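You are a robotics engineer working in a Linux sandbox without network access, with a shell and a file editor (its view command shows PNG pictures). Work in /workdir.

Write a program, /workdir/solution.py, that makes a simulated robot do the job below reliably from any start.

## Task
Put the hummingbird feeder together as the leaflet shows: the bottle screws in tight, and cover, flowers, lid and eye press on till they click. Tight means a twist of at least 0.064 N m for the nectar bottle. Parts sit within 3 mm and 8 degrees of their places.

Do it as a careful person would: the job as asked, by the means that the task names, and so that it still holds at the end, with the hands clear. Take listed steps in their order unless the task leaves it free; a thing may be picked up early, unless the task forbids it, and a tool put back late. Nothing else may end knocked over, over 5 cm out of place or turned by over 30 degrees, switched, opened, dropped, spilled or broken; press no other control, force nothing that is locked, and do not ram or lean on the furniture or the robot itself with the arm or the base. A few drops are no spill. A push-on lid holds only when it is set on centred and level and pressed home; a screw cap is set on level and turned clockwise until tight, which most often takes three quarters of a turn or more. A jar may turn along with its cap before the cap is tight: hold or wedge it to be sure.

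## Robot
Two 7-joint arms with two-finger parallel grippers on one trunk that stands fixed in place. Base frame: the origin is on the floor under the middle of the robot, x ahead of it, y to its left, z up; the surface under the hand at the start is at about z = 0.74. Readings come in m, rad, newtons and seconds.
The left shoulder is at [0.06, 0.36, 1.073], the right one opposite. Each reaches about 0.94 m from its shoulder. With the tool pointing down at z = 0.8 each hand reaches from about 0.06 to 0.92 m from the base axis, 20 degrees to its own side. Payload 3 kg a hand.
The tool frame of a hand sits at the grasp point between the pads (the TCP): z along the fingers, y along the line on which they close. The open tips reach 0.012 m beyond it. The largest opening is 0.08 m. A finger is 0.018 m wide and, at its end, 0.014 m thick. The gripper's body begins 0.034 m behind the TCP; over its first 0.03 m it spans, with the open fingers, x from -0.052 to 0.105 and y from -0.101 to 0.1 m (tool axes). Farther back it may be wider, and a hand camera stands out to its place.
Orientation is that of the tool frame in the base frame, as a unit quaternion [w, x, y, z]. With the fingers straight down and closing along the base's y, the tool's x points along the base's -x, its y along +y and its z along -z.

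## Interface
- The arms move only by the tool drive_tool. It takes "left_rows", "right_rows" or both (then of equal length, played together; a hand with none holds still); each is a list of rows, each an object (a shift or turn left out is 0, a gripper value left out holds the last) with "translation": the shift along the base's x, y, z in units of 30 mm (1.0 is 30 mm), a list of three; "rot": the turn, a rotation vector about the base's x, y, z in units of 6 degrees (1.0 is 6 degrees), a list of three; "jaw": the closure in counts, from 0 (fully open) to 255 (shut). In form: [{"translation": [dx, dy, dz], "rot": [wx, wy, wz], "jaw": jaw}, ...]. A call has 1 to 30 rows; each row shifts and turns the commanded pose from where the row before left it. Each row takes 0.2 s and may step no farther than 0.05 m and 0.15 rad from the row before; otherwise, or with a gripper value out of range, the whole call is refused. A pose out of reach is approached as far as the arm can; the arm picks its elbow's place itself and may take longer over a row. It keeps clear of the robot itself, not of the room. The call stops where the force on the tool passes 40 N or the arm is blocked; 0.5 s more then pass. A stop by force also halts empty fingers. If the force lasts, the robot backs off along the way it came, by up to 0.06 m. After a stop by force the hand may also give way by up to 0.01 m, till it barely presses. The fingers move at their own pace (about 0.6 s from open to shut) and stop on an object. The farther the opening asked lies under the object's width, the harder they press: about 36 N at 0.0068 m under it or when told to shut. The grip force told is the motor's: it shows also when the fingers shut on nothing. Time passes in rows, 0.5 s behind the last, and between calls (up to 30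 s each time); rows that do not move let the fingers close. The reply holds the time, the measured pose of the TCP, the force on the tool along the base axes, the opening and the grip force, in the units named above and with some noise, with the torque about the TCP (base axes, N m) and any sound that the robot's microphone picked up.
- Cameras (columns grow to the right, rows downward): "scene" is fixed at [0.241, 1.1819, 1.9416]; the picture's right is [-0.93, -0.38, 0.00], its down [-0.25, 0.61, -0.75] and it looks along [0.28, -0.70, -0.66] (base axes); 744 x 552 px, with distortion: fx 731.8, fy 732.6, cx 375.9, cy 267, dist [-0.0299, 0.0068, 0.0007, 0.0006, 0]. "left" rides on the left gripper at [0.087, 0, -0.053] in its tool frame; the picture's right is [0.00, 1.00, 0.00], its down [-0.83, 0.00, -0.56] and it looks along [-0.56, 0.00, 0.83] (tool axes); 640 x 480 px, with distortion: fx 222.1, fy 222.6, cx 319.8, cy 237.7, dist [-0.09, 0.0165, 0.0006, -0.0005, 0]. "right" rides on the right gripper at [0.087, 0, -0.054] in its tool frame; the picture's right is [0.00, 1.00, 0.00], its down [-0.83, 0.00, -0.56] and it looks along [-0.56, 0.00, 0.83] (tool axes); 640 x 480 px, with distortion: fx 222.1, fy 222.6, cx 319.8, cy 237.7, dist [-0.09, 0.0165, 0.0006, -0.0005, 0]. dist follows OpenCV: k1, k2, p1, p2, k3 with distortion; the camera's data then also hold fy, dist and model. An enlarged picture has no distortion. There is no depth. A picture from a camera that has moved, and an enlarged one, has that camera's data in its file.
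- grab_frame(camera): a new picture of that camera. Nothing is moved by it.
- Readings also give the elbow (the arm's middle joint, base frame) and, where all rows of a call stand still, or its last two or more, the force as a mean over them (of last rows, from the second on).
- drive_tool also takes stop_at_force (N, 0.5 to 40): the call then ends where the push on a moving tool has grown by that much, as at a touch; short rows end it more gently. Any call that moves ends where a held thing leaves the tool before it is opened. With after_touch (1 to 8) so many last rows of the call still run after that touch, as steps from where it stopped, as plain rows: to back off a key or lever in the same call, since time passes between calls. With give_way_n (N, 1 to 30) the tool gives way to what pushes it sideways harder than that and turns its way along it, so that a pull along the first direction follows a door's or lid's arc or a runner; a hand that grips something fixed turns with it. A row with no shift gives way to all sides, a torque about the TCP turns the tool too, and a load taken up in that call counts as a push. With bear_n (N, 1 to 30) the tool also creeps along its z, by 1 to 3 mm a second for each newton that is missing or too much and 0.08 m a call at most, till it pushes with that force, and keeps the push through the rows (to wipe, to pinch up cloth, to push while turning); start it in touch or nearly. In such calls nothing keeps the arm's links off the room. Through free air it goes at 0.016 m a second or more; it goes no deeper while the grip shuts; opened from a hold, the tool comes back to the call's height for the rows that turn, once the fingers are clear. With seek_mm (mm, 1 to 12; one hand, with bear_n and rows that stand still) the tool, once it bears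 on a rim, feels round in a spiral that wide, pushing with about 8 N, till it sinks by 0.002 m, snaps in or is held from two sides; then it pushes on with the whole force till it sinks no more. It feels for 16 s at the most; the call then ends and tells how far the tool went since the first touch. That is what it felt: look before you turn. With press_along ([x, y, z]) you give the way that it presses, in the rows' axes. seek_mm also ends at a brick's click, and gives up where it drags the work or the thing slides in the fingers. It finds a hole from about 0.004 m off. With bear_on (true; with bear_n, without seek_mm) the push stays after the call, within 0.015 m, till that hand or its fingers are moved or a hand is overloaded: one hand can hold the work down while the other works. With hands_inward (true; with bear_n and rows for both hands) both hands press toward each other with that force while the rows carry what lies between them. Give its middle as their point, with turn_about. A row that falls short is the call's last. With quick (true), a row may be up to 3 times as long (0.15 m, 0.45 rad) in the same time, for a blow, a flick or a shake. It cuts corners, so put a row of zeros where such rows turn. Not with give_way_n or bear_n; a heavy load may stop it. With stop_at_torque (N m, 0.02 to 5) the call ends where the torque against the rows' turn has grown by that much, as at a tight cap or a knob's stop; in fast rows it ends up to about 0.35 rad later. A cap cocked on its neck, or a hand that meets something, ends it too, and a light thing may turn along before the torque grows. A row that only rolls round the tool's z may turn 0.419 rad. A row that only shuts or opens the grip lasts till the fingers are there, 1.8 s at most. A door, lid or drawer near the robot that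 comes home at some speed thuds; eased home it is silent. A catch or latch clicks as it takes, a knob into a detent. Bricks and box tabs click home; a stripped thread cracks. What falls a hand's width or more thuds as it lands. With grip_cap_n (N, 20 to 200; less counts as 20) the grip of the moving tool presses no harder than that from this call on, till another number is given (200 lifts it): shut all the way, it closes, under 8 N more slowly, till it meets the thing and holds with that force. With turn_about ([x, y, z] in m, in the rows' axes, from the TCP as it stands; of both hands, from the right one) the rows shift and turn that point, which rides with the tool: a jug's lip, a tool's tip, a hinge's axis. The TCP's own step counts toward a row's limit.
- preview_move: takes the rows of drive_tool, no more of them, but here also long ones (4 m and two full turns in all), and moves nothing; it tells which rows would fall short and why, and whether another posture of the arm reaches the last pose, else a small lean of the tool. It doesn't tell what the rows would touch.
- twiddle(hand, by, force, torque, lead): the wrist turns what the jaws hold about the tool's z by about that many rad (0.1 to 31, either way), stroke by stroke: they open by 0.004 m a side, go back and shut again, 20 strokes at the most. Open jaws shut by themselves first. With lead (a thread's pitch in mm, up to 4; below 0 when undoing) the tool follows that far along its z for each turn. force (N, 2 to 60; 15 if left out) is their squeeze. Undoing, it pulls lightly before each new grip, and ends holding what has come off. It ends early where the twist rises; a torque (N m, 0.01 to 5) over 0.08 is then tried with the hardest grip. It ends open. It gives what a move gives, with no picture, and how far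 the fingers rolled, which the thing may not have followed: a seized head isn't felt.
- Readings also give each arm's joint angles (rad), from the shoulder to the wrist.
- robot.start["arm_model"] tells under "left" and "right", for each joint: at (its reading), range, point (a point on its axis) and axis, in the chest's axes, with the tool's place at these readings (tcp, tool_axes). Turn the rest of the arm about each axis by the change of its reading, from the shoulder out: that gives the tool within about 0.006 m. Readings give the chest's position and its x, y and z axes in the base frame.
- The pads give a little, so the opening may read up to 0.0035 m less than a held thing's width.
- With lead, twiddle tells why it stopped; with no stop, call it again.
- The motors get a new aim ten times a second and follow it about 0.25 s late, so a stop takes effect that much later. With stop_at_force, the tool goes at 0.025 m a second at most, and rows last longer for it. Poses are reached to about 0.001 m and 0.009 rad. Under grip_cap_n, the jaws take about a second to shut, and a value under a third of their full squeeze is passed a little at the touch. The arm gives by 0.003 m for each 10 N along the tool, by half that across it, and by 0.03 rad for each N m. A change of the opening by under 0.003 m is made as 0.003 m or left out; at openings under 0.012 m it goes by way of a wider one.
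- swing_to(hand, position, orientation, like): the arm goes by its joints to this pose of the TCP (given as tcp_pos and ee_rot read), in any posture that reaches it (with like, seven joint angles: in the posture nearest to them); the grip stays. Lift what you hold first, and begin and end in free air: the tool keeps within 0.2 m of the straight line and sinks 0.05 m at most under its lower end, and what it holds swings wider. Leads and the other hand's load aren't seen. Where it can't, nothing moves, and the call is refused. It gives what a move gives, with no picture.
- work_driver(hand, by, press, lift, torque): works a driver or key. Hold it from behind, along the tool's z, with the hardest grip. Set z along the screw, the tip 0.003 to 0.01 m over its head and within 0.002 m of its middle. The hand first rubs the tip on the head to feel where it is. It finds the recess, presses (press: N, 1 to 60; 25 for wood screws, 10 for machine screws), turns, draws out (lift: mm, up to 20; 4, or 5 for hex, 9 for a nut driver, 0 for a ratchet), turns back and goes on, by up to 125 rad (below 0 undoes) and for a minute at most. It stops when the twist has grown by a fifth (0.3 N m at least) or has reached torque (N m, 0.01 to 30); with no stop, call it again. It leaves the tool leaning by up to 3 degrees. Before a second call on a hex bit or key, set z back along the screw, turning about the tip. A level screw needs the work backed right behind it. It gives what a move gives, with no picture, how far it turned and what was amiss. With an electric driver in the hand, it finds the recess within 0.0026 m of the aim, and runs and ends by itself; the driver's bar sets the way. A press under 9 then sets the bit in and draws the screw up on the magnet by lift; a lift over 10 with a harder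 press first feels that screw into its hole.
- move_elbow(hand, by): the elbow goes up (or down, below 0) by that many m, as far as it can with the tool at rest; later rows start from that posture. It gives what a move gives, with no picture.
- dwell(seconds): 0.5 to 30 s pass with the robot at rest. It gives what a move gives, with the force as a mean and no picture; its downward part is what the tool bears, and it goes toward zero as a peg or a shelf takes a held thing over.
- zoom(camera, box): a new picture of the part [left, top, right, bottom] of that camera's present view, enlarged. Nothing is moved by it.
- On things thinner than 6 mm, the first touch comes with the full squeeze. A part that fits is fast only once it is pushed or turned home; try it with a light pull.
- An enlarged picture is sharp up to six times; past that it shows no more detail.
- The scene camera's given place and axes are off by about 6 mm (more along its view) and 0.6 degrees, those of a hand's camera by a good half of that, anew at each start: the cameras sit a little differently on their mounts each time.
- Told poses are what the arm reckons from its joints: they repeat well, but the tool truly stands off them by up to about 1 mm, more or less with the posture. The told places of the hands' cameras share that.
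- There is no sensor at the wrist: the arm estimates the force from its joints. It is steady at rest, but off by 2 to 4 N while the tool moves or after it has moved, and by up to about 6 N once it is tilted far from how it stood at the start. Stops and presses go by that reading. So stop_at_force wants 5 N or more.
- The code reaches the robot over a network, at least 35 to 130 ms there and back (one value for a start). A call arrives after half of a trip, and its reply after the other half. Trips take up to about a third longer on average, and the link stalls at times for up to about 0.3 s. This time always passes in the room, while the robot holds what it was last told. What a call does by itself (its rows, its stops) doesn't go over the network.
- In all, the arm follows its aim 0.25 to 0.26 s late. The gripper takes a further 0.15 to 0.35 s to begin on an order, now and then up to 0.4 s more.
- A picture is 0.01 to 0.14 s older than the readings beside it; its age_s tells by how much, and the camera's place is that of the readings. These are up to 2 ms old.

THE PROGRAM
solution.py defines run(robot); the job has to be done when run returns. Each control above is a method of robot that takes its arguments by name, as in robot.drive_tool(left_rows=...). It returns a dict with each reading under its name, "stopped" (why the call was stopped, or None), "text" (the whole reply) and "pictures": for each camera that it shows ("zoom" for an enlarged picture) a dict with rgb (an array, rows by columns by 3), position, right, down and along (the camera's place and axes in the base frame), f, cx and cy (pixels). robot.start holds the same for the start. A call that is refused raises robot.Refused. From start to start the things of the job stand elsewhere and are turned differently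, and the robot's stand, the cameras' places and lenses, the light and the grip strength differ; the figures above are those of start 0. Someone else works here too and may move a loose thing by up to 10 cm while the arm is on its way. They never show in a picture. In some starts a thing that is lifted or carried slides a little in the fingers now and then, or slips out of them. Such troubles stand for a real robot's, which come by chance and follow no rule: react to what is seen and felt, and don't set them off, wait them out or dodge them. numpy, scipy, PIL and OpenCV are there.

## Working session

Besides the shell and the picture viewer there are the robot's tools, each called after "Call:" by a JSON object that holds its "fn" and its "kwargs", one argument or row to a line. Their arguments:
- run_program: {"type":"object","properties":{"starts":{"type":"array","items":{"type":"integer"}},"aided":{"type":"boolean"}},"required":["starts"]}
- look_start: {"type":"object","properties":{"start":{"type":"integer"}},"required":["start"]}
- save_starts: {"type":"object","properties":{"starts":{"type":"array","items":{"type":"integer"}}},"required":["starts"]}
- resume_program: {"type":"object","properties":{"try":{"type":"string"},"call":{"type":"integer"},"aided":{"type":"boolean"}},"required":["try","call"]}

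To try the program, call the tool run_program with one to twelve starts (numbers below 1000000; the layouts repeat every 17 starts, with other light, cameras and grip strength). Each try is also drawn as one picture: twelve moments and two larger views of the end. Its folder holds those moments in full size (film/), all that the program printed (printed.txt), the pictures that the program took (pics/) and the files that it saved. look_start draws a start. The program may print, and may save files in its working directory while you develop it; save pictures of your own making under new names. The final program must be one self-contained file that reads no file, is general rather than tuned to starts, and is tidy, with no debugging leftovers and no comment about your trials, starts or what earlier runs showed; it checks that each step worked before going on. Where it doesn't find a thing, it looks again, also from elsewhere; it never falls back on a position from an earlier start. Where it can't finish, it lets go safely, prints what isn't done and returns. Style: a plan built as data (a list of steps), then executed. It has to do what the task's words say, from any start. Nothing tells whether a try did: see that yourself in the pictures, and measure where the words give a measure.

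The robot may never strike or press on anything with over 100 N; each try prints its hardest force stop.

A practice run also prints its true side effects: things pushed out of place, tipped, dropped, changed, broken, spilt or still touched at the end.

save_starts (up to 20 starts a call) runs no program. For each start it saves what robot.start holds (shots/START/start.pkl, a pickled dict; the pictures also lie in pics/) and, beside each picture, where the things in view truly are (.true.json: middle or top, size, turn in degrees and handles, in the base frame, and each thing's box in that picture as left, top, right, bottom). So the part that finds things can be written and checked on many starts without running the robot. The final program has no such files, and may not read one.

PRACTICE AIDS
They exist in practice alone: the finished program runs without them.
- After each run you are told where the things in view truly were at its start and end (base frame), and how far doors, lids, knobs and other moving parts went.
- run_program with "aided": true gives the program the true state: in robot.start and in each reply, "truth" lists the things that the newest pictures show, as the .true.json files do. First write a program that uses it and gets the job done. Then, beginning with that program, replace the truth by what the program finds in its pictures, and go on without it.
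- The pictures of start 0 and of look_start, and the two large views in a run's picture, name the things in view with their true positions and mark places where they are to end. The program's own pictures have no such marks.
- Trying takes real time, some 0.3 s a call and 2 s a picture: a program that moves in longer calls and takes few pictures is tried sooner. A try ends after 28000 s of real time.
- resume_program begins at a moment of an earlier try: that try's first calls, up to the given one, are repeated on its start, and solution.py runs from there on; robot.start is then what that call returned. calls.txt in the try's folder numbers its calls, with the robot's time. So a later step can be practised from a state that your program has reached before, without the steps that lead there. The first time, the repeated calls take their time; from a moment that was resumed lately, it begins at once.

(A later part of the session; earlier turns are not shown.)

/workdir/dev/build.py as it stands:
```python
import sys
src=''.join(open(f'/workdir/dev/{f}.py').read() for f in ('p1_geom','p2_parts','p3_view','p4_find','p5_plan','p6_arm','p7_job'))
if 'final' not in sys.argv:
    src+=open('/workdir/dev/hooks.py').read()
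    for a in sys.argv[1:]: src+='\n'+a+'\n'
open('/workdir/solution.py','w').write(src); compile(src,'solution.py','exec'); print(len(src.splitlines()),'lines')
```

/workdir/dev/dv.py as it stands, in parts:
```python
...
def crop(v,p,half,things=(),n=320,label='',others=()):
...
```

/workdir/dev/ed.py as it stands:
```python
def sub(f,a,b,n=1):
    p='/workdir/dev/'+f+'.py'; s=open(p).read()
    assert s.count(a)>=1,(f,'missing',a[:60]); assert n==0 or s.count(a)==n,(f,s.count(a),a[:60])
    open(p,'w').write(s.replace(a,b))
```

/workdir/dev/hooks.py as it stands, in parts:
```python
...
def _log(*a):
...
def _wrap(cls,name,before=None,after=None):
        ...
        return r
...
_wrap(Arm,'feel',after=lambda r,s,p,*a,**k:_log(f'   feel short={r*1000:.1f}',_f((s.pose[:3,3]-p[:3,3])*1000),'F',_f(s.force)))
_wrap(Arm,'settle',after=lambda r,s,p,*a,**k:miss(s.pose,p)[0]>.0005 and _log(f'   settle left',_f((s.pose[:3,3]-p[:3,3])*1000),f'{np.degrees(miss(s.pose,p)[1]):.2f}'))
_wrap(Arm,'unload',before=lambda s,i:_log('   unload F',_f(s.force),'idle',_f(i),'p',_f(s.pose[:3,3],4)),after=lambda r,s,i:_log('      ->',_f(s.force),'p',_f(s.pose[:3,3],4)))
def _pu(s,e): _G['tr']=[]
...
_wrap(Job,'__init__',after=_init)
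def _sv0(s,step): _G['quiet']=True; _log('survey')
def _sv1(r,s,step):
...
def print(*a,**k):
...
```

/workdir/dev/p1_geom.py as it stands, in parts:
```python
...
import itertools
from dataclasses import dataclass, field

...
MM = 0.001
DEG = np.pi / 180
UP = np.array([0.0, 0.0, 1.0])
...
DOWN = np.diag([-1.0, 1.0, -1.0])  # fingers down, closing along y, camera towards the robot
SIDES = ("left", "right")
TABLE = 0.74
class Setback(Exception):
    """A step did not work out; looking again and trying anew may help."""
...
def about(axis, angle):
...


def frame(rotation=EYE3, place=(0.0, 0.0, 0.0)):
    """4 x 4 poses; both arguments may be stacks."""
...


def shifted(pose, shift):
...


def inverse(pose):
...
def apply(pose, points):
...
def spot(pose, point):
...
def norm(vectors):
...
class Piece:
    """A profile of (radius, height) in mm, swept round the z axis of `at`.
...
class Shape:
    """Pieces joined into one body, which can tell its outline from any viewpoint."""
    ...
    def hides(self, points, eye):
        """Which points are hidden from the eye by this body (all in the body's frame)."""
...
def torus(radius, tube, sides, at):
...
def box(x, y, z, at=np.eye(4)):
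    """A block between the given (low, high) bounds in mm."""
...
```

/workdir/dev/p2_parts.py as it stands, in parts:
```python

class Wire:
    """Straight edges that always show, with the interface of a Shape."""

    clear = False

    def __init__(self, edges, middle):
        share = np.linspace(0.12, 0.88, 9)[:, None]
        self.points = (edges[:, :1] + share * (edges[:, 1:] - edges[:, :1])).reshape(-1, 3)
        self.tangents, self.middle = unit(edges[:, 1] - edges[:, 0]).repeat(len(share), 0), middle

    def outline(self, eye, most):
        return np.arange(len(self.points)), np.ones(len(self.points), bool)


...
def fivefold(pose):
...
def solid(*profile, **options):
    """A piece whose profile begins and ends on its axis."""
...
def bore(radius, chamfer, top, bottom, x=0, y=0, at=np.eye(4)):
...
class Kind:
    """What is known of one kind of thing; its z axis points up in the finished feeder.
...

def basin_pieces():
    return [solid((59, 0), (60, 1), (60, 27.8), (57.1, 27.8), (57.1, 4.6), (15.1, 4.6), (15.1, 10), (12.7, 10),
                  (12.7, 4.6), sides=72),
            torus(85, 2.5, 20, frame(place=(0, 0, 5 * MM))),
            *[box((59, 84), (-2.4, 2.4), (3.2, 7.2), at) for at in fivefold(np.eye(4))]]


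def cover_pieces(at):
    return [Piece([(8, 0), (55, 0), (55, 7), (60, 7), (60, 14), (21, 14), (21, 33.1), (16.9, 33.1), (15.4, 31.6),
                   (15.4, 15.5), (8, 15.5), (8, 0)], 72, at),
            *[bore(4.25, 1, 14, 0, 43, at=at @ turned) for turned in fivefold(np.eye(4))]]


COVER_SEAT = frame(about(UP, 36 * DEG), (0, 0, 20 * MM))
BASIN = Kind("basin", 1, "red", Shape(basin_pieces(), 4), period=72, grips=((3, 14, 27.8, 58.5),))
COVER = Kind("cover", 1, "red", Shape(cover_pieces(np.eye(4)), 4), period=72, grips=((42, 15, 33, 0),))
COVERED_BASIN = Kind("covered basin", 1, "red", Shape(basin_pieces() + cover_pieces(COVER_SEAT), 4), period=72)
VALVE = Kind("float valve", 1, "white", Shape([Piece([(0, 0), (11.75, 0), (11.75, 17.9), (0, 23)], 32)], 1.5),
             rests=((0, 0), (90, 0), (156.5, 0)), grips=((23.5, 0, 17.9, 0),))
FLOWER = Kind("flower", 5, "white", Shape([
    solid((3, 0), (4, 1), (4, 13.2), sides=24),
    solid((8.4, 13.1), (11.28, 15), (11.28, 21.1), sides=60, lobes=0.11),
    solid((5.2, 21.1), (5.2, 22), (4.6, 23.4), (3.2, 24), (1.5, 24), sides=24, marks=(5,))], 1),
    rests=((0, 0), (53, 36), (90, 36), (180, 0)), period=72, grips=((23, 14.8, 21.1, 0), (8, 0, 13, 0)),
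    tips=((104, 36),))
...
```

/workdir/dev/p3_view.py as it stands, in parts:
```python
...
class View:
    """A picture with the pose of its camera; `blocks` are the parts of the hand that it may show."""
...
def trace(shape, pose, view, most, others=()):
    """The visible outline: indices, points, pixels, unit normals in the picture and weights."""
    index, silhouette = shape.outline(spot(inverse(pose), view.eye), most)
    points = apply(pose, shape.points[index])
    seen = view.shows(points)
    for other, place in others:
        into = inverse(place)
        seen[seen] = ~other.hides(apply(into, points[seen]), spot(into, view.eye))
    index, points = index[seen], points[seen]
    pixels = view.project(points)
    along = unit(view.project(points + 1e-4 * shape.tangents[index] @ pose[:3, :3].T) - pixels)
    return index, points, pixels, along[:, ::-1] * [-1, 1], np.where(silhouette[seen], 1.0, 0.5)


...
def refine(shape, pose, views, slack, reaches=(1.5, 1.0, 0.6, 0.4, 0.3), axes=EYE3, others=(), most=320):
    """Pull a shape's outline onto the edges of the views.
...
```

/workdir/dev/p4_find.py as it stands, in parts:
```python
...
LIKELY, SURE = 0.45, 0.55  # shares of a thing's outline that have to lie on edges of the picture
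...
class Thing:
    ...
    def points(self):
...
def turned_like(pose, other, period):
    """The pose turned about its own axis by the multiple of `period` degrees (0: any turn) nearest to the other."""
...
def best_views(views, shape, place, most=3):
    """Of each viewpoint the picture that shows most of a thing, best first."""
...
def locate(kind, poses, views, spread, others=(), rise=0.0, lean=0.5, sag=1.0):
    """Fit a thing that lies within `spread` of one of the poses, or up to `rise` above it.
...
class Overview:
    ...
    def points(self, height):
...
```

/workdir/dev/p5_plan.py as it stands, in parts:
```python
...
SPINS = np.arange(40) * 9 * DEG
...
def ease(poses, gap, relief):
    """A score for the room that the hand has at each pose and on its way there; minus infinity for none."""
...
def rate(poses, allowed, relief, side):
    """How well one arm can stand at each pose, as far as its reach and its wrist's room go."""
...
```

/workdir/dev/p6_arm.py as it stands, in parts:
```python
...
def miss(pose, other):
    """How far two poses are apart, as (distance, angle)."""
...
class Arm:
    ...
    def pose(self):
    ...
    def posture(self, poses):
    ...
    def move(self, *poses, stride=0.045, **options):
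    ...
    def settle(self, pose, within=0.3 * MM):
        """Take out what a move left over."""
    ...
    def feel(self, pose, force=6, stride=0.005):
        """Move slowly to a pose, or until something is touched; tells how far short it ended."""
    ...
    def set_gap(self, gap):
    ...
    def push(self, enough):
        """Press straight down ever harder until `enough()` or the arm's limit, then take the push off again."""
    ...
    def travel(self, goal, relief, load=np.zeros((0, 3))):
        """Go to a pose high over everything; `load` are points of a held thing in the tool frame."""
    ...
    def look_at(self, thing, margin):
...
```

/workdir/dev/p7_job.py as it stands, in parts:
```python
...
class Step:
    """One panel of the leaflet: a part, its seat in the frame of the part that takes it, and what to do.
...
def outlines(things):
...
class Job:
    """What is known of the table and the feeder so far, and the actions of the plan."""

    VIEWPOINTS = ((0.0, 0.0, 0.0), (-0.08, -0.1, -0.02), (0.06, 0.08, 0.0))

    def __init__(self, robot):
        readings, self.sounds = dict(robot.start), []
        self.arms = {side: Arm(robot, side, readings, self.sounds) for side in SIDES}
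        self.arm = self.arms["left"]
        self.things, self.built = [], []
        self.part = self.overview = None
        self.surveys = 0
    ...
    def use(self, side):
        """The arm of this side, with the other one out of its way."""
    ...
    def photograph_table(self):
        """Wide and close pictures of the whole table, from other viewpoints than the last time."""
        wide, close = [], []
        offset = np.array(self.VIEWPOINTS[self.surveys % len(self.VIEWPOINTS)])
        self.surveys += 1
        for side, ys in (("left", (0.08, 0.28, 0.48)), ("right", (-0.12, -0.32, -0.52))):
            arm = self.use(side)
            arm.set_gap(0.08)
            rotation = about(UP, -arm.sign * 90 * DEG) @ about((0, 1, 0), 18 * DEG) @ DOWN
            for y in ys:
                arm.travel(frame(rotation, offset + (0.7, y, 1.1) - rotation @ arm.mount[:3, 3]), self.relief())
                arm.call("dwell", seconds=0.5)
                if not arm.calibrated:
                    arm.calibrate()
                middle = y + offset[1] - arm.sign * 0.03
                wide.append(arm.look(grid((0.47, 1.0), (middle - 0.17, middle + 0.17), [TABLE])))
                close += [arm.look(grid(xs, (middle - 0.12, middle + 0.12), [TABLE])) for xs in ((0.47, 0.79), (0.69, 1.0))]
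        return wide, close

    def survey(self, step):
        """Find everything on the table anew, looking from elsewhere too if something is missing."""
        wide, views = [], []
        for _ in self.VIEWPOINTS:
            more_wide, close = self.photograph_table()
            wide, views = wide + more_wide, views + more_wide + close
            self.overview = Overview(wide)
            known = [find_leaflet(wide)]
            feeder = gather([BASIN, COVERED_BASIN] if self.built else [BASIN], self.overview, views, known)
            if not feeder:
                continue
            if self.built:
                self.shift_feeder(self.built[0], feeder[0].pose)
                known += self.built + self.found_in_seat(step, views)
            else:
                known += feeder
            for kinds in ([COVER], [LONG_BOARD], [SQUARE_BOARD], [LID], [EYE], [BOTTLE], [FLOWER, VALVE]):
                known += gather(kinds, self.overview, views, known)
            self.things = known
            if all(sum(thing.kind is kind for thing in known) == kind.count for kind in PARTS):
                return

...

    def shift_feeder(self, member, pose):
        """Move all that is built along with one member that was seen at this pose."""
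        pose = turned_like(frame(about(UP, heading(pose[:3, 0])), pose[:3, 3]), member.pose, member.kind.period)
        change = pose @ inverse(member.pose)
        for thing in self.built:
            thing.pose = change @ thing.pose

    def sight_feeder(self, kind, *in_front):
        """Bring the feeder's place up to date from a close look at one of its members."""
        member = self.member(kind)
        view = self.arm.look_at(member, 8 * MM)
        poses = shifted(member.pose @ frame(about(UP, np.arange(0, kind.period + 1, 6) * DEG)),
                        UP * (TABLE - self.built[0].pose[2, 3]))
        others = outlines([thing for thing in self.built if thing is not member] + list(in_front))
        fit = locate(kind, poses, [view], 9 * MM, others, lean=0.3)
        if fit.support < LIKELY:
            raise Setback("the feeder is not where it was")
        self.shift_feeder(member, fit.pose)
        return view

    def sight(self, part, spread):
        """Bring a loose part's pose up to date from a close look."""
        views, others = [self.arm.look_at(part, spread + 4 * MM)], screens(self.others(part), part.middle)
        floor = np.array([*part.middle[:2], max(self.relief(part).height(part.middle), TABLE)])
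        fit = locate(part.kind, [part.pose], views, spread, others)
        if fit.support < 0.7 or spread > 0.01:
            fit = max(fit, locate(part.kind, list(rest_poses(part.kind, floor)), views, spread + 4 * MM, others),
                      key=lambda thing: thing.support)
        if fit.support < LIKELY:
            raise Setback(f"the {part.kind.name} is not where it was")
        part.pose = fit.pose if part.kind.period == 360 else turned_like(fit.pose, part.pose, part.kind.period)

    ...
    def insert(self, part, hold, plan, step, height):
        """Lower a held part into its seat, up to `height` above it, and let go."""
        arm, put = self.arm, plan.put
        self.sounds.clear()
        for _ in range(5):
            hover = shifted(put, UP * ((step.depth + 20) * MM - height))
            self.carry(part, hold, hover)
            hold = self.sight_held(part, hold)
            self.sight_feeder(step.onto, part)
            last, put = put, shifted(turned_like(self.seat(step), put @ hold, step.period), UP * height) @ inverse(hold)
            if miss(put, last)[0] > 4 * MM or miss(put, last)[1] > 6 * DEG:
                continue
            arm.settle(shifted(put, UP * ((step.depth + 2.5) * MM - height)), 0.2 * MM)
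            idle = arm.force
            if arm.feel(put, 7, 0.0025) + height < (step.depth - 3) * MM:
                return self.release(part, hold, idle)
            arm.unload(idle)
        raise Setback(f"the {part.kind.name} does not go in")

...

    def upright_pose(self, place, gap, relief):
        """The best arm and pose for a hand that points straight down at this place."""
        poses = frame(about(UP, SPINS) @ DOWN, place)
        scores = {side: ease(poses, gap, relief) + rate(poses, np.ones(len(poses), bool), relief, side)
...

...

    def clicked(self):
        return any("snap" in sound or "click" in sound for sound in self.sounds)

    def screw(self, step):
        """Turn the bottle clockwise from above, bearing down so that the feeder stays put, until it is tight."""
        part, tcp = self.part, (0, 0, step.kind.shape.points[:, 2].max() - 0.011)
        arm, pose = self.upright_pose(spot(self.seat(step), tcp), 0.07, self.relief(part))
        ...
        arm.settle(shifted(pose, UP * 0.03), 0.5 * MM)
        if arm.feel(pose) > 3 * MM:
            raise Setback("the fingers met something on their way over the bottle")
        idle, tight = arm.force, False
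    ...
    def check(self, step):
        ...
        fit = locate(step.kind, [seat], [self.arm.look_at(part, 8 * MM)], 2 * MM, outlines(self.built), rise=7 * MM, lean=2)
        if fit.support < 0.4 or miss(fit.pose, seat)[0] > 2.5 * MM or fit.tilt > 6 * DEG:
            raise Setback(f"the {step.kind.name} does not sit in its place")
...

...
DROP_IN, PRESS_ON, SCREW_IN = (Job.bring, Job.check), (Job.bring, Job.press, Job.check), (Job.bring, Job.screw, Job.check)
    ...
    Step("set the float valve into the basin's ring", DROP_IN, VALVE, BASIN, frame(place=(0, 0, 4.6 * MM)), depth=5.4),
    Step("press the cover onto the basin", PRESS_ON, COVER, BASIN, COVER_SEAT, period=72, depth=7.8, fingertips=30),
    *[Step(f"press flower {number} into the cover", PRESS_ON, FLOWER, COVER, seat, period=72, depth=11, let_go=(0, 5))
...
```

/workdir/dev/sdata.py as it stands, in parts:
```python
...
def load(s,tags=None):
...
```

View /tmp/a.png

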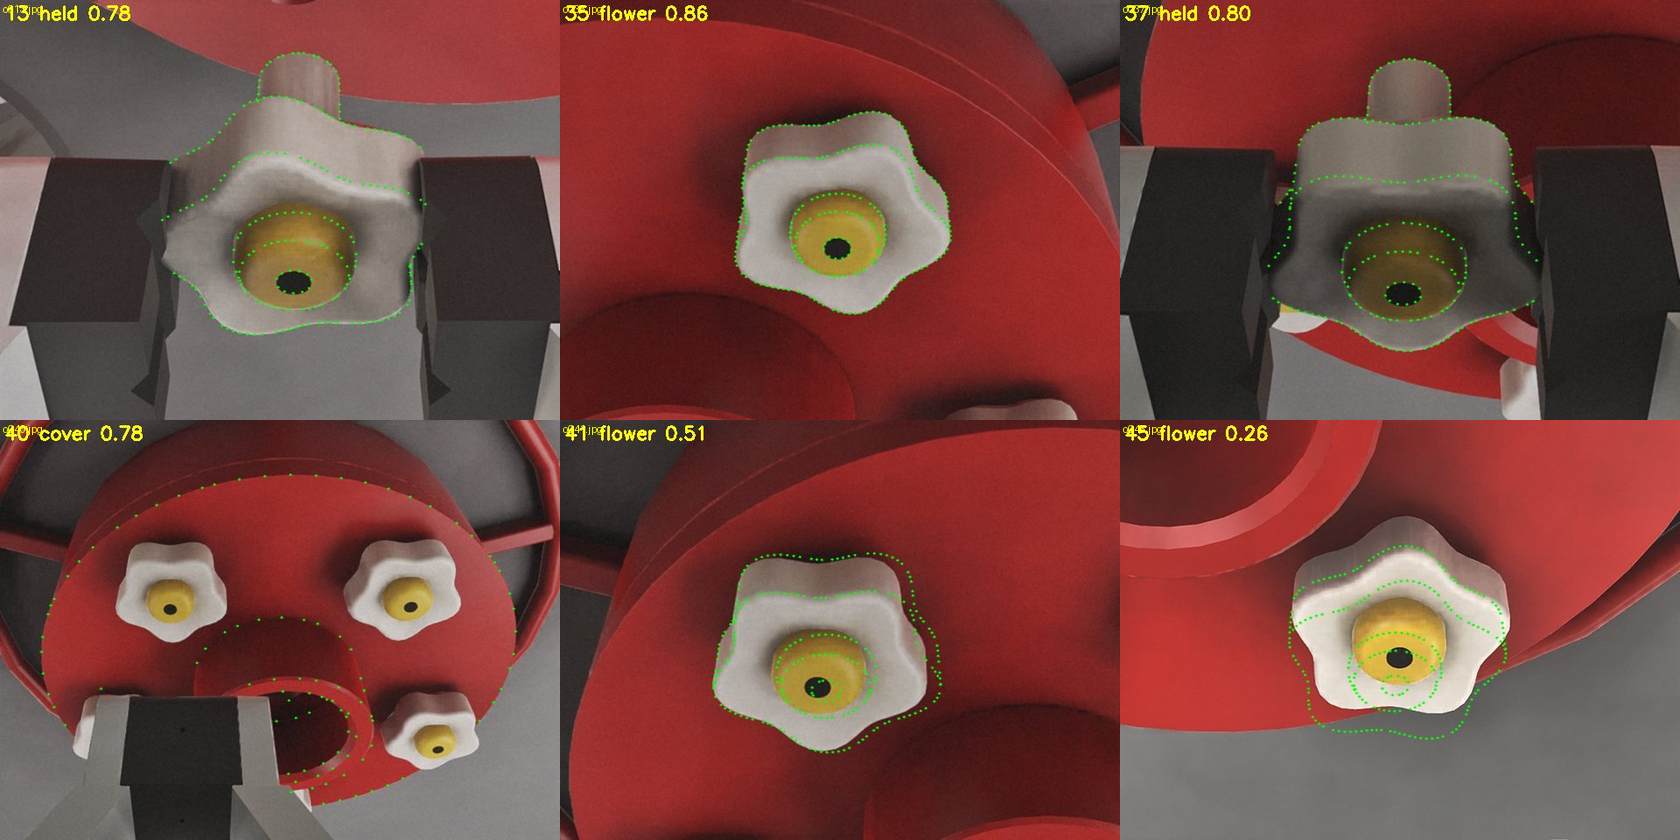

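```bash
cd /workdir/runs; tail -n 14 022_start35/log.txt | cut -c1-250; sed -n 5,16p 022_start35/log.txt | cut -c1-200; tail -n 22 022_start35/calls.txt | tr '\n' ';'
cd /workdir/dev; cat >> dv.py <<'E'
def pv(run,n):
    V=[]
    for d in pickle.load(open(glob.glob(f'/workdir/runs/{run}*/v{n:03d}.pkl')[0],'rb')):
        v=View(dict(rgb=cv2.imdecode(d['jpg'],1),f=d['focal'][0],fy=d['focal'][1],cx=d['centre'][0]+.5,cy=d['centre'][1]+.5),d['pose'],d['blocks']); v.fit=d['fit']; V.append(v)
    return V
E
cat > h2.py <<'E'
exec(open('/workdir/dev/dv.py').read())
V=[pv('022_start48',n)[0] for n in (4,9,10)]+[pv('022_start35',n)[0] for n in (1,3,8)]
for R0,tube,z,r1,h in ((85,2.5,5,60,27.8),(84.5,2.5,5,60,27.8),(84,2.5,5,60,27.8),(85,2.5,4,60,27.8),(85,2.5,3,60,27.8),(84.5,2.5,5,60,27),(84.5,2.5,5,59.6,27.8),(84.5,2.5,6,60,27.8)):
    ps=basin_pieces(); ps[1]=torus(R0,tube,20,frame(place=(0,0,z*MM)))
    ps[0]=solid((r1-1, 0), (r1, 1), (r1, h), (r1-2.9, h), (r1-2.9, 4.6), (15.1, 4.6), (15.1, 10), (12.7, 10),(12.7, 4.6), sides=72)
    S=Shape(ps,4); out=[]
    for i,v in enumerate(V):
        f=refine(S,v.fit,[v],(5,5,5,.3,.3,3),(2,1.5,1,.7,.5,.4),others=[(COVER.shape,v.fit@COVER_SEAT)] if i in(1,2) else (),most=600)
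        out.append(f'{f.support:.2f} {f.pose[2,3]*1000-740:.1f}')
    print(R0,tube,z,r1,h,' | '.join(out))
E
python h2.py
```

```text
[ 348.5]    #43 locate cover n=13 sup=0.82 d=(0.0 0.4 0.1) at=(0.7085 0.0721 0.7767) tilt=0.1
[ 353.2]    settle left (-0.2 0.5 -0.2) 0.36
[ 354.7]    feel short=1.4 (-0.1 -1.0 1.0) F (0.4 -0.5 2.2)
[ 357.1]    ! drive_tool left  heard snap p (0.7503 0.0608 0.7988) F (-3.1 1.5 12.6) gap 0.0
[ 357.8]    push 6N/1@99.8 9N/1@99.6 13N/3@98.8 2N/1@99.0 clicked True
[ 358.6]    #44 locate cover n=13 sup=0.81 d=(-0.6 -0.2 -0.1) at=(0.7079 0.0719 0.7765) tilt=0.1
[ 358.6]    #45 locate flower n=1 sup=0.26 d=(2.3 2.0 -0.7) at=(0.7512 0.0600 0.7742) tilt=1.6
[ 358.6] ## setback: the flower does not sit in its place
[ 362.9] survey
[ 447.4] ## setback: the right arm was stopped on its way
[ 447.4] ## NOT done: press flower 5 into the cover
[ 447.4] ## NOT done: screw the bottle in tight
[ 447.4] ## NOT done: press the lid onto the bottle
[ 447.4] ## NOT done: press the eye into the lid
[  32.5] take basin at (0.767 -0.003 0.753) tilt 0 right score 9.5 tilts (0 0) w=0.003 goal (0.710 0.070 0.740) 0
[  63.2]    #1 locate basin n=1 sup=0.65 d=(0.3 -0.6 -0.4) at=(0.7671 -0.0040 0.7530) tilt=0.1
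[  63.2]    #2 locate basin n=18 sup=0.67 d=(0.3 -0.7 -0.9) at=(0.7671 -0.0041 0.7530) tilt=0.2
[  70.4]    feel short=0.6 (-0.0 0.6 -0.2) F (2.4 -0.3 -1.0)
[  70.4]    settle left (-0.0 0.6 -0.2) 0.48
[  71.5]    hold (-0.5 -58.5 21.8) gap 0.0026
[  75.5]    feel short=0.8 (0.3 -0.4 0.6) F (1.2 -0.9 -1.3)
[  75.5]    unload F (1.2 -0.9 -1.3) idle (-0.1 -0.6 -1.1) p (0.6548 0.0873 0.7624)
[  75.5]       -> (1.2 -0.9 -1.3) p (0.6548 0.0873 0.7624)
[  80.0]    #3 locate basin n=1 sup=0.68 d=(0.0 1.0 -1.0) at=(0.7104 0.0704 0.7532) tilt=0.3
[  80.0]    #4 locate basin n=18 sup=0.68 d=(-0.0 0.9 -0.6) at=(0.7104 0.0703 0.7533) tilt=0.4
[  80.0] ## done: stand the basin within reach
314 394.0 s zoom;315 424.6 s drive_tool;316 425.4 s drive_tool;317 429.7 s drive_tool;318 430.8 s dwell;319 430.9 s zoom;320 430.9 s zoom;321 431.0 s zoom;322 433.2 s drive_tool;323 434.3 s dwell;324 434.4 s zoom;325 434.5 s zoom;326 434.6 s zoom;327 436.8 s drive_tool;328 437.9 s dwell;329 437.9 s zoom;330 438.0 s zoom;331 438.1 s zoom;332 441.9 s drive_tool;333 442.7 s drive_tool;334 447.4 s drive_tool;335 452.3 s drive_tool;85 2.5 5 60 27.8 0.61 -1.1 | 0.67 -1.6 | 0.67 -1.9 | 0.63 -1.1 | 0.69 -0.8 | 0.64 -1.5
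84.5 2.5 5 60 27.8 0.66 -0.8 | 0.66 -0.8 | 0.67 -1.0 | 0.65 -0.8 | 0.68 -0.6 | 0.68 -1.3
84 2.5 5 60 27.8 0.64 -0.5 | 0.65 0.1 | 0.65 -0.3 | 0.64 -0.6 | 0.67 -0.5 | 0.67 -1.1
85 2.5 4 60 27.8 0.67 -0.8 | 0.66 -0.6 | 0.70 -1.0 | 0.64 -0.8 | 0.70 -0.6 | 0.68 -1.3
85 2.5 3 60 27.8 0.63 -0.6 | 0.64 0.3 | 0.67 -0.2 | 0.61 -0.7 | 0.69 -0.4 | 0.65 -1.1
84.5 2.5 5 60 27 0.62 -0.2 | 0.66 -0.8 | 0.69 -1.1 | 0.62 -0.1 | 0.65 -0.4 | 0.63 -0.6
84.5 2.5 5 59.6 27.8 0.63 -0.4 | 0.66 -0.8 | 0.68 -1.2 | 0.62 -0.4 | 0.67 -0.2 | 0.64 -0.9
84.5 2.5 6 60 27.8 0.59 -0.7 | 0.67 -1.7 | 0.68 -2.1 | 0.60 -0.8 | 0.64 -0.8 | 0.63 -1.3
```

```bash
cd /workdir/dev; cat > h3.py <<'E'
exec(open('/workdir/dev/dv.py').read())
V=[pv('022_start48',n)[0] for n in (4,9,10)]+[pv('022_start35',n)[0] for n in (1,3,8)]
def ev(p,show=False):
    R0,tube,z,r1,h,r2,fl,hr,sz=p
    ps=[solid((r1-1, 0), (r1, 1), (r1, h), (r2, h), (r2, fl), (15.1, fl), (15.1, hr), (12.7, hr),(12.7, fl), sides=72),torus(R0,tube,20,frame(place=(0,0,z*MM))),*[box((59, 84), (-2.4, 2.4), (sz-2, sz+2), at) for at in fivefold(np.eye(4))]]
    S=Shape(ps,4); out=[]
    for i,v in enumerate(V):
        f=refine(S,v.fit,[v],(5,5,5,.3,.3,3),(1.5,1,.7,.5,.4),others=[(COVER.shape,v.fit@COVER_SEAT)] if i in(1,2) else (),most=900)
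        out.append((f.support,f.pose[2,3]*1000-740))
    out=np.array(out)
    if show: print(np.round(p,2),out.round(2).T.tolist())
    return out[:,0].mean()-0.03*np.mean((out[:,1]-0.1)**2)
p=np.array([84.7,2.5,4,59.8,27.4,57.1,4.6,10,5.2]); b=ev(p,1)
for st in (0.4,0.2):
  for i in range(9):
    for d in (st,-st):
        while 1:
            q=p.copy(); q[i]+=d*(0.5 if i==1 else 1); e=ev(q)
            if e>b+0.002: p,b=q,e
            else: break
  ev(p,1)
E
time python h3.py; cd /workdir/runs/022_start35/pics; python /workdir/mont.py /tmp/a.png 3 560 $(ls *zoom.png | tail -n 18 | head -n 6)
```

```text
[84.7  2.5  4.  59.8 27.4 57.1  4.6 10.   5.2] [[0.65, 0.67, 0.7, 0.65, 0.68, 0.68], [-0.21, -0.2, -0.57, -0.33, -0.38, -0.67]]
[84.3  2.7  4.  59.8 27.4 57.1  4.6 10.   5.2] [[0.67, 0.68, 0.71, 0.66, 0.67, 0.69], [0.1, 0.2, -0.1, -0.16, -0.24, -0.56]]
[84.3  2.7  4.  59.8 27.6 57.1  4.6 10.   5.2] [[0.67, 0.67, 0.71, 0.67, 0.68, 0.7], [-0.02, 0.2, -0.06, -0.31, -0.07, -0.66]]
real	0m23.331s
user	0m23.450s
sys	0m0.068s
```

View /tmp/a.png

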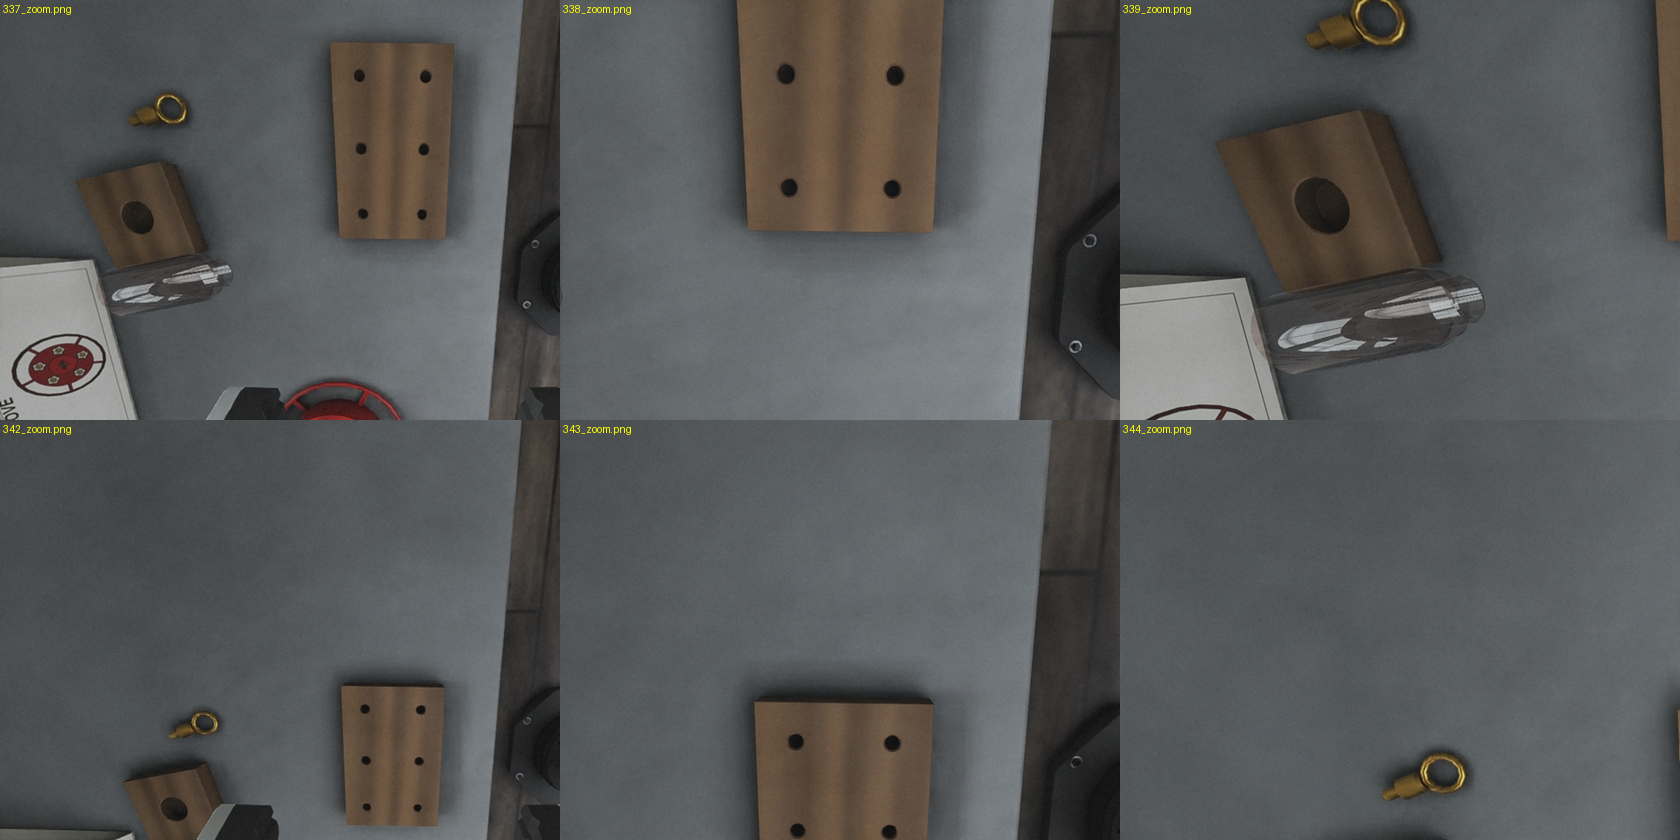

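```bash
cd /workdir/runs/022_start35; sed -n 4p log.txt | cut -c1-700; ls film; python - <<'E'
from PIL import Image,ImageDraw
import glob
fs=sorted(glob.glob('film/*'))[:12]
M=Image.new('RGB',(400*4,300*3))
for i,f in enumerate(fs):
    im=Image.open(f).convert('RGB'); w,h=im.size
    c=im.crop((int(w*.2),int(h*.2),int(w*.6),int(h*.6))).resize((400,300),Image.LANCZOS); ImageDraw.Draw(c).text((3,3),f,fill='yellow'); M.paste(c,(i%4*400,i//4*300))
M.save('/tmp/a.png')
E
```

```text
[  32.5]   found [('leafle', '(0.980 0.041)', 0, 0.51), ('basin', '(0.767 -0.003)', 0, 0.76), ('cover', '(0.774 0.235)', 0, 0.84), ('long b', '(0.631 -0.278)', 0, 0.64), ('square', '(0.891 -0.215)', 0, 0.72), ('lid', '(0.578 0.094)', 0, 0.82), ('hangin', '(0.858 -0.313)', 100, 0.77), ('bottle', '(0.856 -0.078)', 90, 0.5), ('float ', '(0.608 0.243)', 0, 0.95), ('flower', '(0.625 -0.432)', 52, 0.91), ('flower', '(0.756 -0.240)', 0, 0.88), ('flower', '(0.828 0.130)', 0, 0.87), ('flower', '(0.633 -0.024)', 0, 0.71), ('flower', '(0.554 -0.046)', 0, 0.65)]
00_0s.png
01_24s.png
02_65s.png
03_94s.png
04_111s.png
05_139s.png
06_163s.png
07_209s.png
08_250s.png
09_317s.png
10_372s.png
11_452s.png
```

View /tmp/a.png

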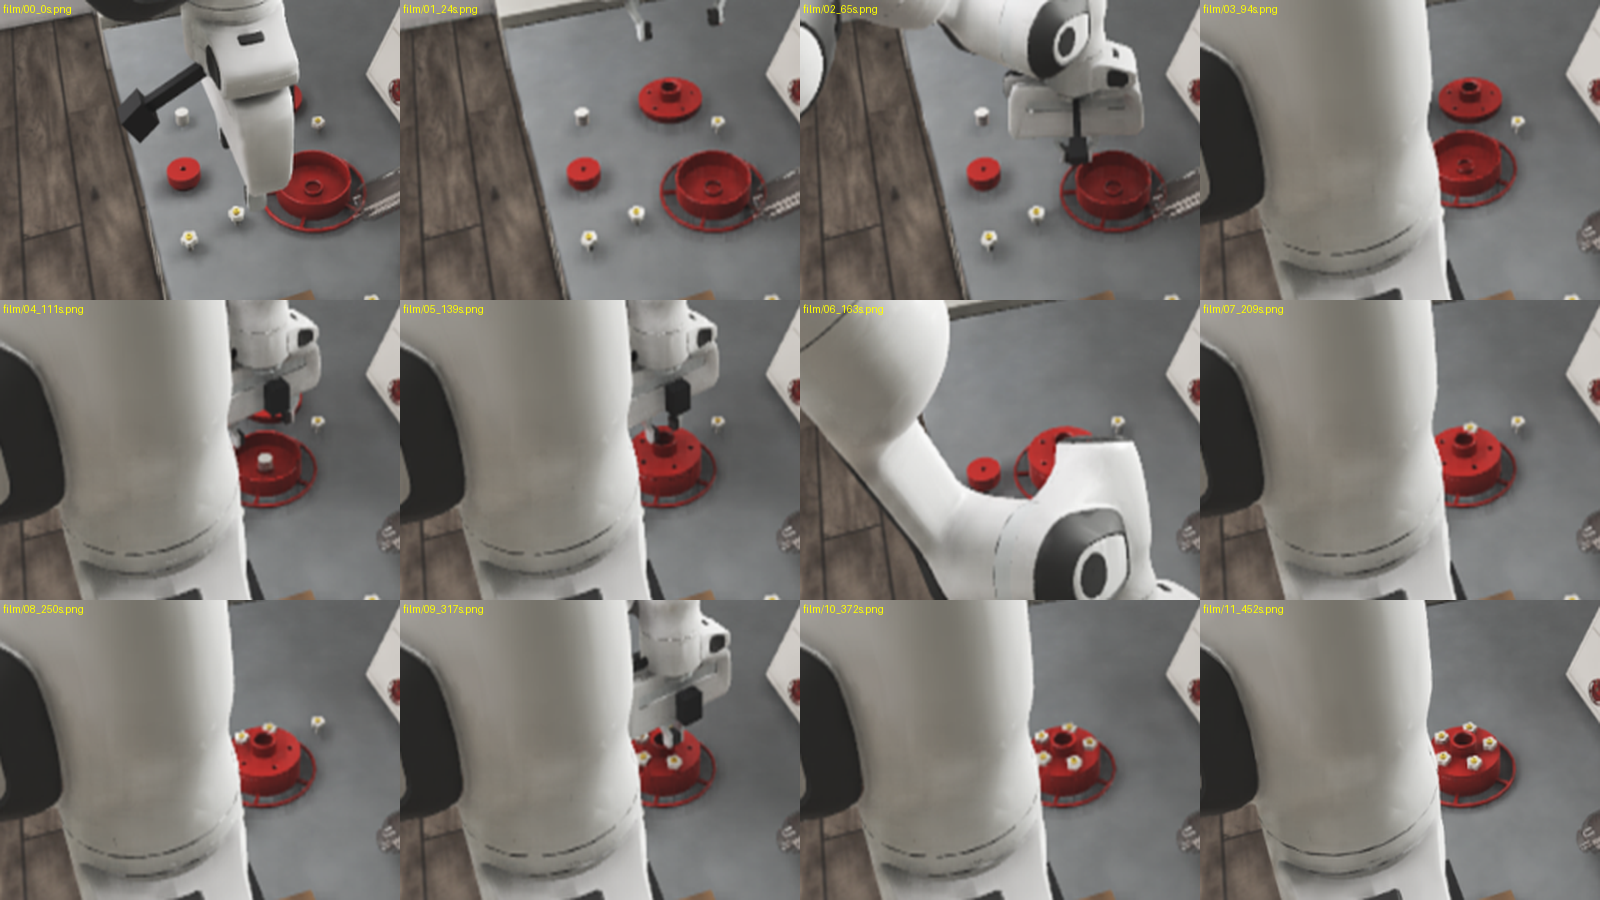

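```bash
cd /workdir/dev; python - <<'E'
from ed import sub
sub('p2_parts',"""def basin_pieces():
    return [solid((59, 0), (60, 1), (60, 27.8), (57.1, 27.8), (57.1, 4.6), (15.1, 4.6), (15.1, 10), (12.7, 10),
                  (12.7, 4.6), sides=72),
            torus(85, 2.5, 20, frame(place=(0, 0, 5 * MM))),
            *[box((59, 84), (-2.4, 2.4), (3.2, 7.2), at) for at in fivefold(np.eye(4))]]


def cover_pieces(at):
    return [Piece([(8, 0), (55, 0), (55, 7), (60, 7), (60, 14), (21, 14), (21, 33.1), (16.9, 33.1), (15.4, 31.6),
                   (15.4, 15.5), (8, 15.5), (8, 0)], 72, at),
            *[bore(4.25, 1, 14, 0, 43, at=at @ turned) for turned in fivefold(np.eye(4))]]


COVER_SEAT = frame(about(UP, 36 * DEG), (0, 0, 20 * MM))
BASIN = Kind("basin", 1, "red", Shape(basin_pieces(), 4), period=72, grips=((3, 14, 27.8, 58.5),))
COVER = Kind("cover", 1, "red", Shape(cover_pieces(np.eye(4)), 4), period=72, grips=((42, 15, 33, 0),))
COVERED_BASIN = Kind("covered basin", 1, "red", Shape(basin_pieces() + cover_pieces(COVER_SEAT), 4), period=72)
""","""BASIN = Kind("basin", 1, "red", Shape([
    solid((59, 0), (59.8, 1), (59.8, 27.6), (57.1, 27.6), (57.1, 4.6), (15.1, 4.6), (15.1, 10), (12.7, 10),
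          (12.7, 4.6), sides=72),
    torus(84.4, 2.65, 20, frame(place=(0, 0, 4 * MM))),
    *[box((59, 84), (-2.4, 2.4), (3.2, 7.2), at) for at in fivefold(np.eye(4))]], 4),
    period=72, grips=((3, 14, 27.6, 58.5),))
COVER = Kind("cover", 1, "red", Shape([
    Piece([(8, 0), (55, 0), (55, 7), (60, 7), (60, 14), (21, 14), (21, 33.1), (16.9, 33.1), (15.4, 31.6),
           (15.4, 15.5), (8, 15.5), (8, 0)], 72),
    *[bore(4.25, 1, 14, 0, 43, at=at) for at in fivefold(np.eye(4))]], 4),
    period=72, grips=((42, 15, 33, 0),))
""")
sub('p2_parts',"""class Wire:""","""def unhidden(points, eye, shapes):
    \"\"\"Which points none of the (shape, pose) hides from the eye.\"\"\"
    seen = np.ones(len(points), bool)
    for shape, pose in shapes:
        into = inverse(pose)
        seen[seen] = ~shape.hides(apply(into, points[seen]), spot(into, eye))
    return seen


class Group:
    \"\"\"Several (shape, pose) that are seen as one, with the interface of a Shape.\"\"\"

    def __init__(self, members):
        first = members[0][0]
        self.members, self.middle, self.radius, self.clear = members, first.middle, first.radius, first.clear
        self.points = np.concatenate([apply(pose, shape.points) for shape, pose in members])
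        self.tangents = np.concatenate([shape.tangents @ pose[:3, :3].T for shape, pose in members])

    def outline(self, eye, most):
        indices, silhouettes, start = [], [], 0
        for number, (shape, pose) in enumerate(self.members):
            index, silhouette = shape.outline(spot(inverse(pose), eye), int(most * shape.radius / self.radius))
            seen = unhidden(self.points[start + index], eye, self.members[:number] + self.members[number + 1:])
            indices.append(start + index[seen])
            silhouettes.append(silhouette[seen])
            start += len(shape.points)
        return np.concatenate(indices), np.concatenate(silhouettes)


class Wire:""")
sub('p3_view',"""    for other, place in others:
        into = inverse(place)
        seen[seen] = ~other.hides(apply(into, points[seen]), spot(into, view.eye))
""","""    seen[seen] = unhidden(points[seen], view.eye, others)
""")
sub('p1_geom',"from dataclasses import dataclass, field","from dataclasses import dataclass, replace")
sub('p7_job','Step("press the cover onto the basin", PRESS_ON, COVER, BASIN, COVER_SEAT, period=72, depth=7.8, fingertips=30),',
'''Step("press the cover onto the basin", PRESS_ON, COVER, BASIN, frame(about(UP, 36 * DEG), (0, 0, 20 * MM)),
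         period=72, depth=7.8, fingertips=30),''')
sub('p7_job',"VIEWPOINTS = ((0.0, 0.0, 0.0), (-0.08, -0.1, -0.02), (0.06, 0.08, 0.0))","VIEWPOINTS = ((0.0, 0.0, 0.0), (-0.08, -0.09, -0.02), (0.05, 0.09, 0.0))")
sub('p7_job',"""        offset = np.array(self.VIEWPOINTS[self.surveys % len(self.VIEWPOINTS)])
        self.surveys += 1
""","""        viewpoint = np.array(self.VIEWPOINTS[self.surveys % len(self.VIEWPOINTS)])
        self.surveys += 1
""")
sub('p7_job',"""            arm.set_gap(0.08)
            rotation = about""","""            arm.set_gap(0.08)
            offset = viewpoint * [1, arm.sign, 1]
            rotation = about""")
sub('p7_job',"gather([BASIN, COVERED_BASIN] if self.built else [BASIN], self","gather([BASIN], self")
sub('p7_job',"""                self.shift_feeder(self.built[0], feeder[0].pose)
""","""                self.shift_feeder(self.built[0], feeder[0].pose, BASIN.period)
                if any(thing.kind is FLOWER for thing in self.built):
                    cover = self.member(COVER)
                    self.fit_feeder(cover, 360, best_views(views, COVER.shape, cover.middle))
""")
sub('p7_job',"""    def shift_feeder(self, member, pose):""","""    def shift_feeder(self, member, pose, period):""")
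sub('p7_job',"member.pose, member.kind.period)\n        change","member.pose, period)\n        change")
s=open('p7_job.py').read(); a=s.index("    def sight_feeder"); b=s.index("    def sight(self")
s=s[:a]+'''    def fit_feeder(self, member, period, views, in_front=()):
        """Bring the feeder's place up to date from pictures of one member; the flowers show how the cover is turned."""
        seen = [member] + [thing for thing in self.built if member.kind is COVER and thing.kind is FLOWER]
        kind = replace(member.kind, shape=Group([(thing.kind.shape, inverse(member.pose) @ thing.pose) for thing in seen]))
        poses = shifted(member.pose @ frame(about(UP, np.arange(-period / 2, period / 2 + 1, 6) * DEG)),
                        UP * (TABLE - self.built[0].pose[2, 3]))
        others = outlines([thing for thing in [*self.built, *in_front] if thing not in seen])
        fit = locate(kind, poses, views, 9 * MM, others, lean=0.3)
        if fit.support < LIKELY:
            raise Setback("the feeder is not where it was")
        self.shift_feeder(member, fit.pose, period)

    def sight_feeder(self, kind, *in_front):
        member = self.member(kind)
        self.fit_feeder(member, kind.period, [self.arm.look_at(member, 8 * MM)], in_front)

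'''+s[b:]
a=s.index("    def upright_pose"); b=s.index("    def clicked")
s=s[:a]+'''    def come_over(self, step, grasp_depth, gap, spins=SPINS):
        """Bring the best arm over the seat, pointing straight down, and look at the feeder.

        Tells the tool's pose at which the TCP is `grasp_depth` under the top of the seated part.
        """
        tcp, relief = (0, 0, step.kind.shape.points[:, 2].max() - grasp_depth), self.relief(self.part)
        poses = frame(about(UP, spins) @ DOWN, spot(self.seat(step), tcp))
        scores = {side: ease(poses, gap, relief) + rate(poses, np.ones(len(poses), bool), relief, side)
                  + 0.4 * (side == self.arm.side) for side in SIDES}
        side = max(scores, key=lambda side: scores[side].max())
        if not np.isfinite(scores[side].max()):
            raise Setback("no arm gets at the feeder from above")
        pose = poses[scores[side].argmax()]
        self.use(side).travel(shifted(pose, UP * (grasp_depth + 0.027 + step.depth * MM)), self.relief())
        self.sight_feeder(step.onto, self.part)
        return frame(pose[:3, :3], spot(self.seat(step), tcp))

    def press(self, step):
        """Push the part with the fingertips until it clicks."""
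        if self.clicked():
            return
        pose, arm = self.come_over(step, -0.012, step.fingertips * MM), self.arm
        arm.set_gap(step.fingertips * MM)
        arm.settle(shifted(pose, UP * (step.depth + 3) * MM), 0.5 * MM)
        arm.feel(pose, 8, 0.003)
        arm.push(self.clicked)
        arm.move(shifted(pose, UP * 0.03))
        if not self.clicked():
            raise Setback(f"the {step.kind.name} did not click")

'''+s[b:]
a=s.index("        part, tcp = self.part, (0, 0, step.kind.shape.points[:, 2].max() - 0.011)"); b=s.index("        if arm.feel(pose) > 3 * MM:\n            raise Setback(\"the fingers met something on their way over")
s=s[:a]+'''        pose, arm = self.come_over(step, 0.011, 0.07), self.arm
        first = about(UP, arm.posture(pose).yaw - arm.posture(pose).twist + 125 * DEG) @ DOWN
        if arm.gap < 0.075:
            arm.set_gap(0.08)
        arm.travel(frame(first, arm.pose[:3, 3]), self.relief())
        pose = frame(first, pose[:3, 3])
        arm.settle(shifted(pose, UP * 0.03), 0.5 * MM)
'''+s[b:]
s=s.replace('''        self.sight_feeder(step.onto, part)
        seat = turned_like(self.seat(step), part.pose, step.period)
''','''        if norm(self.arm.pose[:3, 3] - part.middle) < step.kind.shape.radius + 0.05:
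            self.sight_feeder(step.onto, part)
        else:
            self.come_over(step, -0.012, self.arm.gap)
        seat = turned_like(self.seat(step), part.pose, step.period)
''').replace("miss(fit.pose, seat)[0] > 2.5 * MM","miss(fit.pose, seat)[0] > 3 * MM")
s=s.replace(", gap, spins=SPINS):",", gap):").replace("about(UP, spins) @ DOWN","about(UP, SPINS) @ DOWN")
open('p7_job.py','w').write(s)
sub('hooks',"def _sv0(s,step):","""def _ph(r,s):
    _pk.dump([dict(jpg=cv2.imencode('.jpg',w.rgb,[1,92])[1],pose=w.pose,blocks=w.blocks,focal=w.focal,centre=w.centre,fit=k) for k in (0,1) for w in r[k]],open(f"v{900+s.surveys}.pkl",'wb'))
_wrap(Job,'photograph_table',after=_ph)
_gather=gather
def gather(kinds,o,v,known):
    r=_gather(kinds,o,v,known); m=sum(k.count-sum(t.kind is k for t in known+r) for k in kinds)
    if m: _log('   missing',m,[k.name for k in kinds])
    return r
def _sv0(s,step):""")
sub('hooks',"""_wrap(Arm,'unload',before""","""0 and _wrap(Arm,'unload',before""")
sub('hooks',"miss(s.pose,p)[0]>.0005 and","miss(s.pose,p)[0]>.0009 and")
E
python build.py 'ATTEMPTS=2'
```

```text
1754 lines
```

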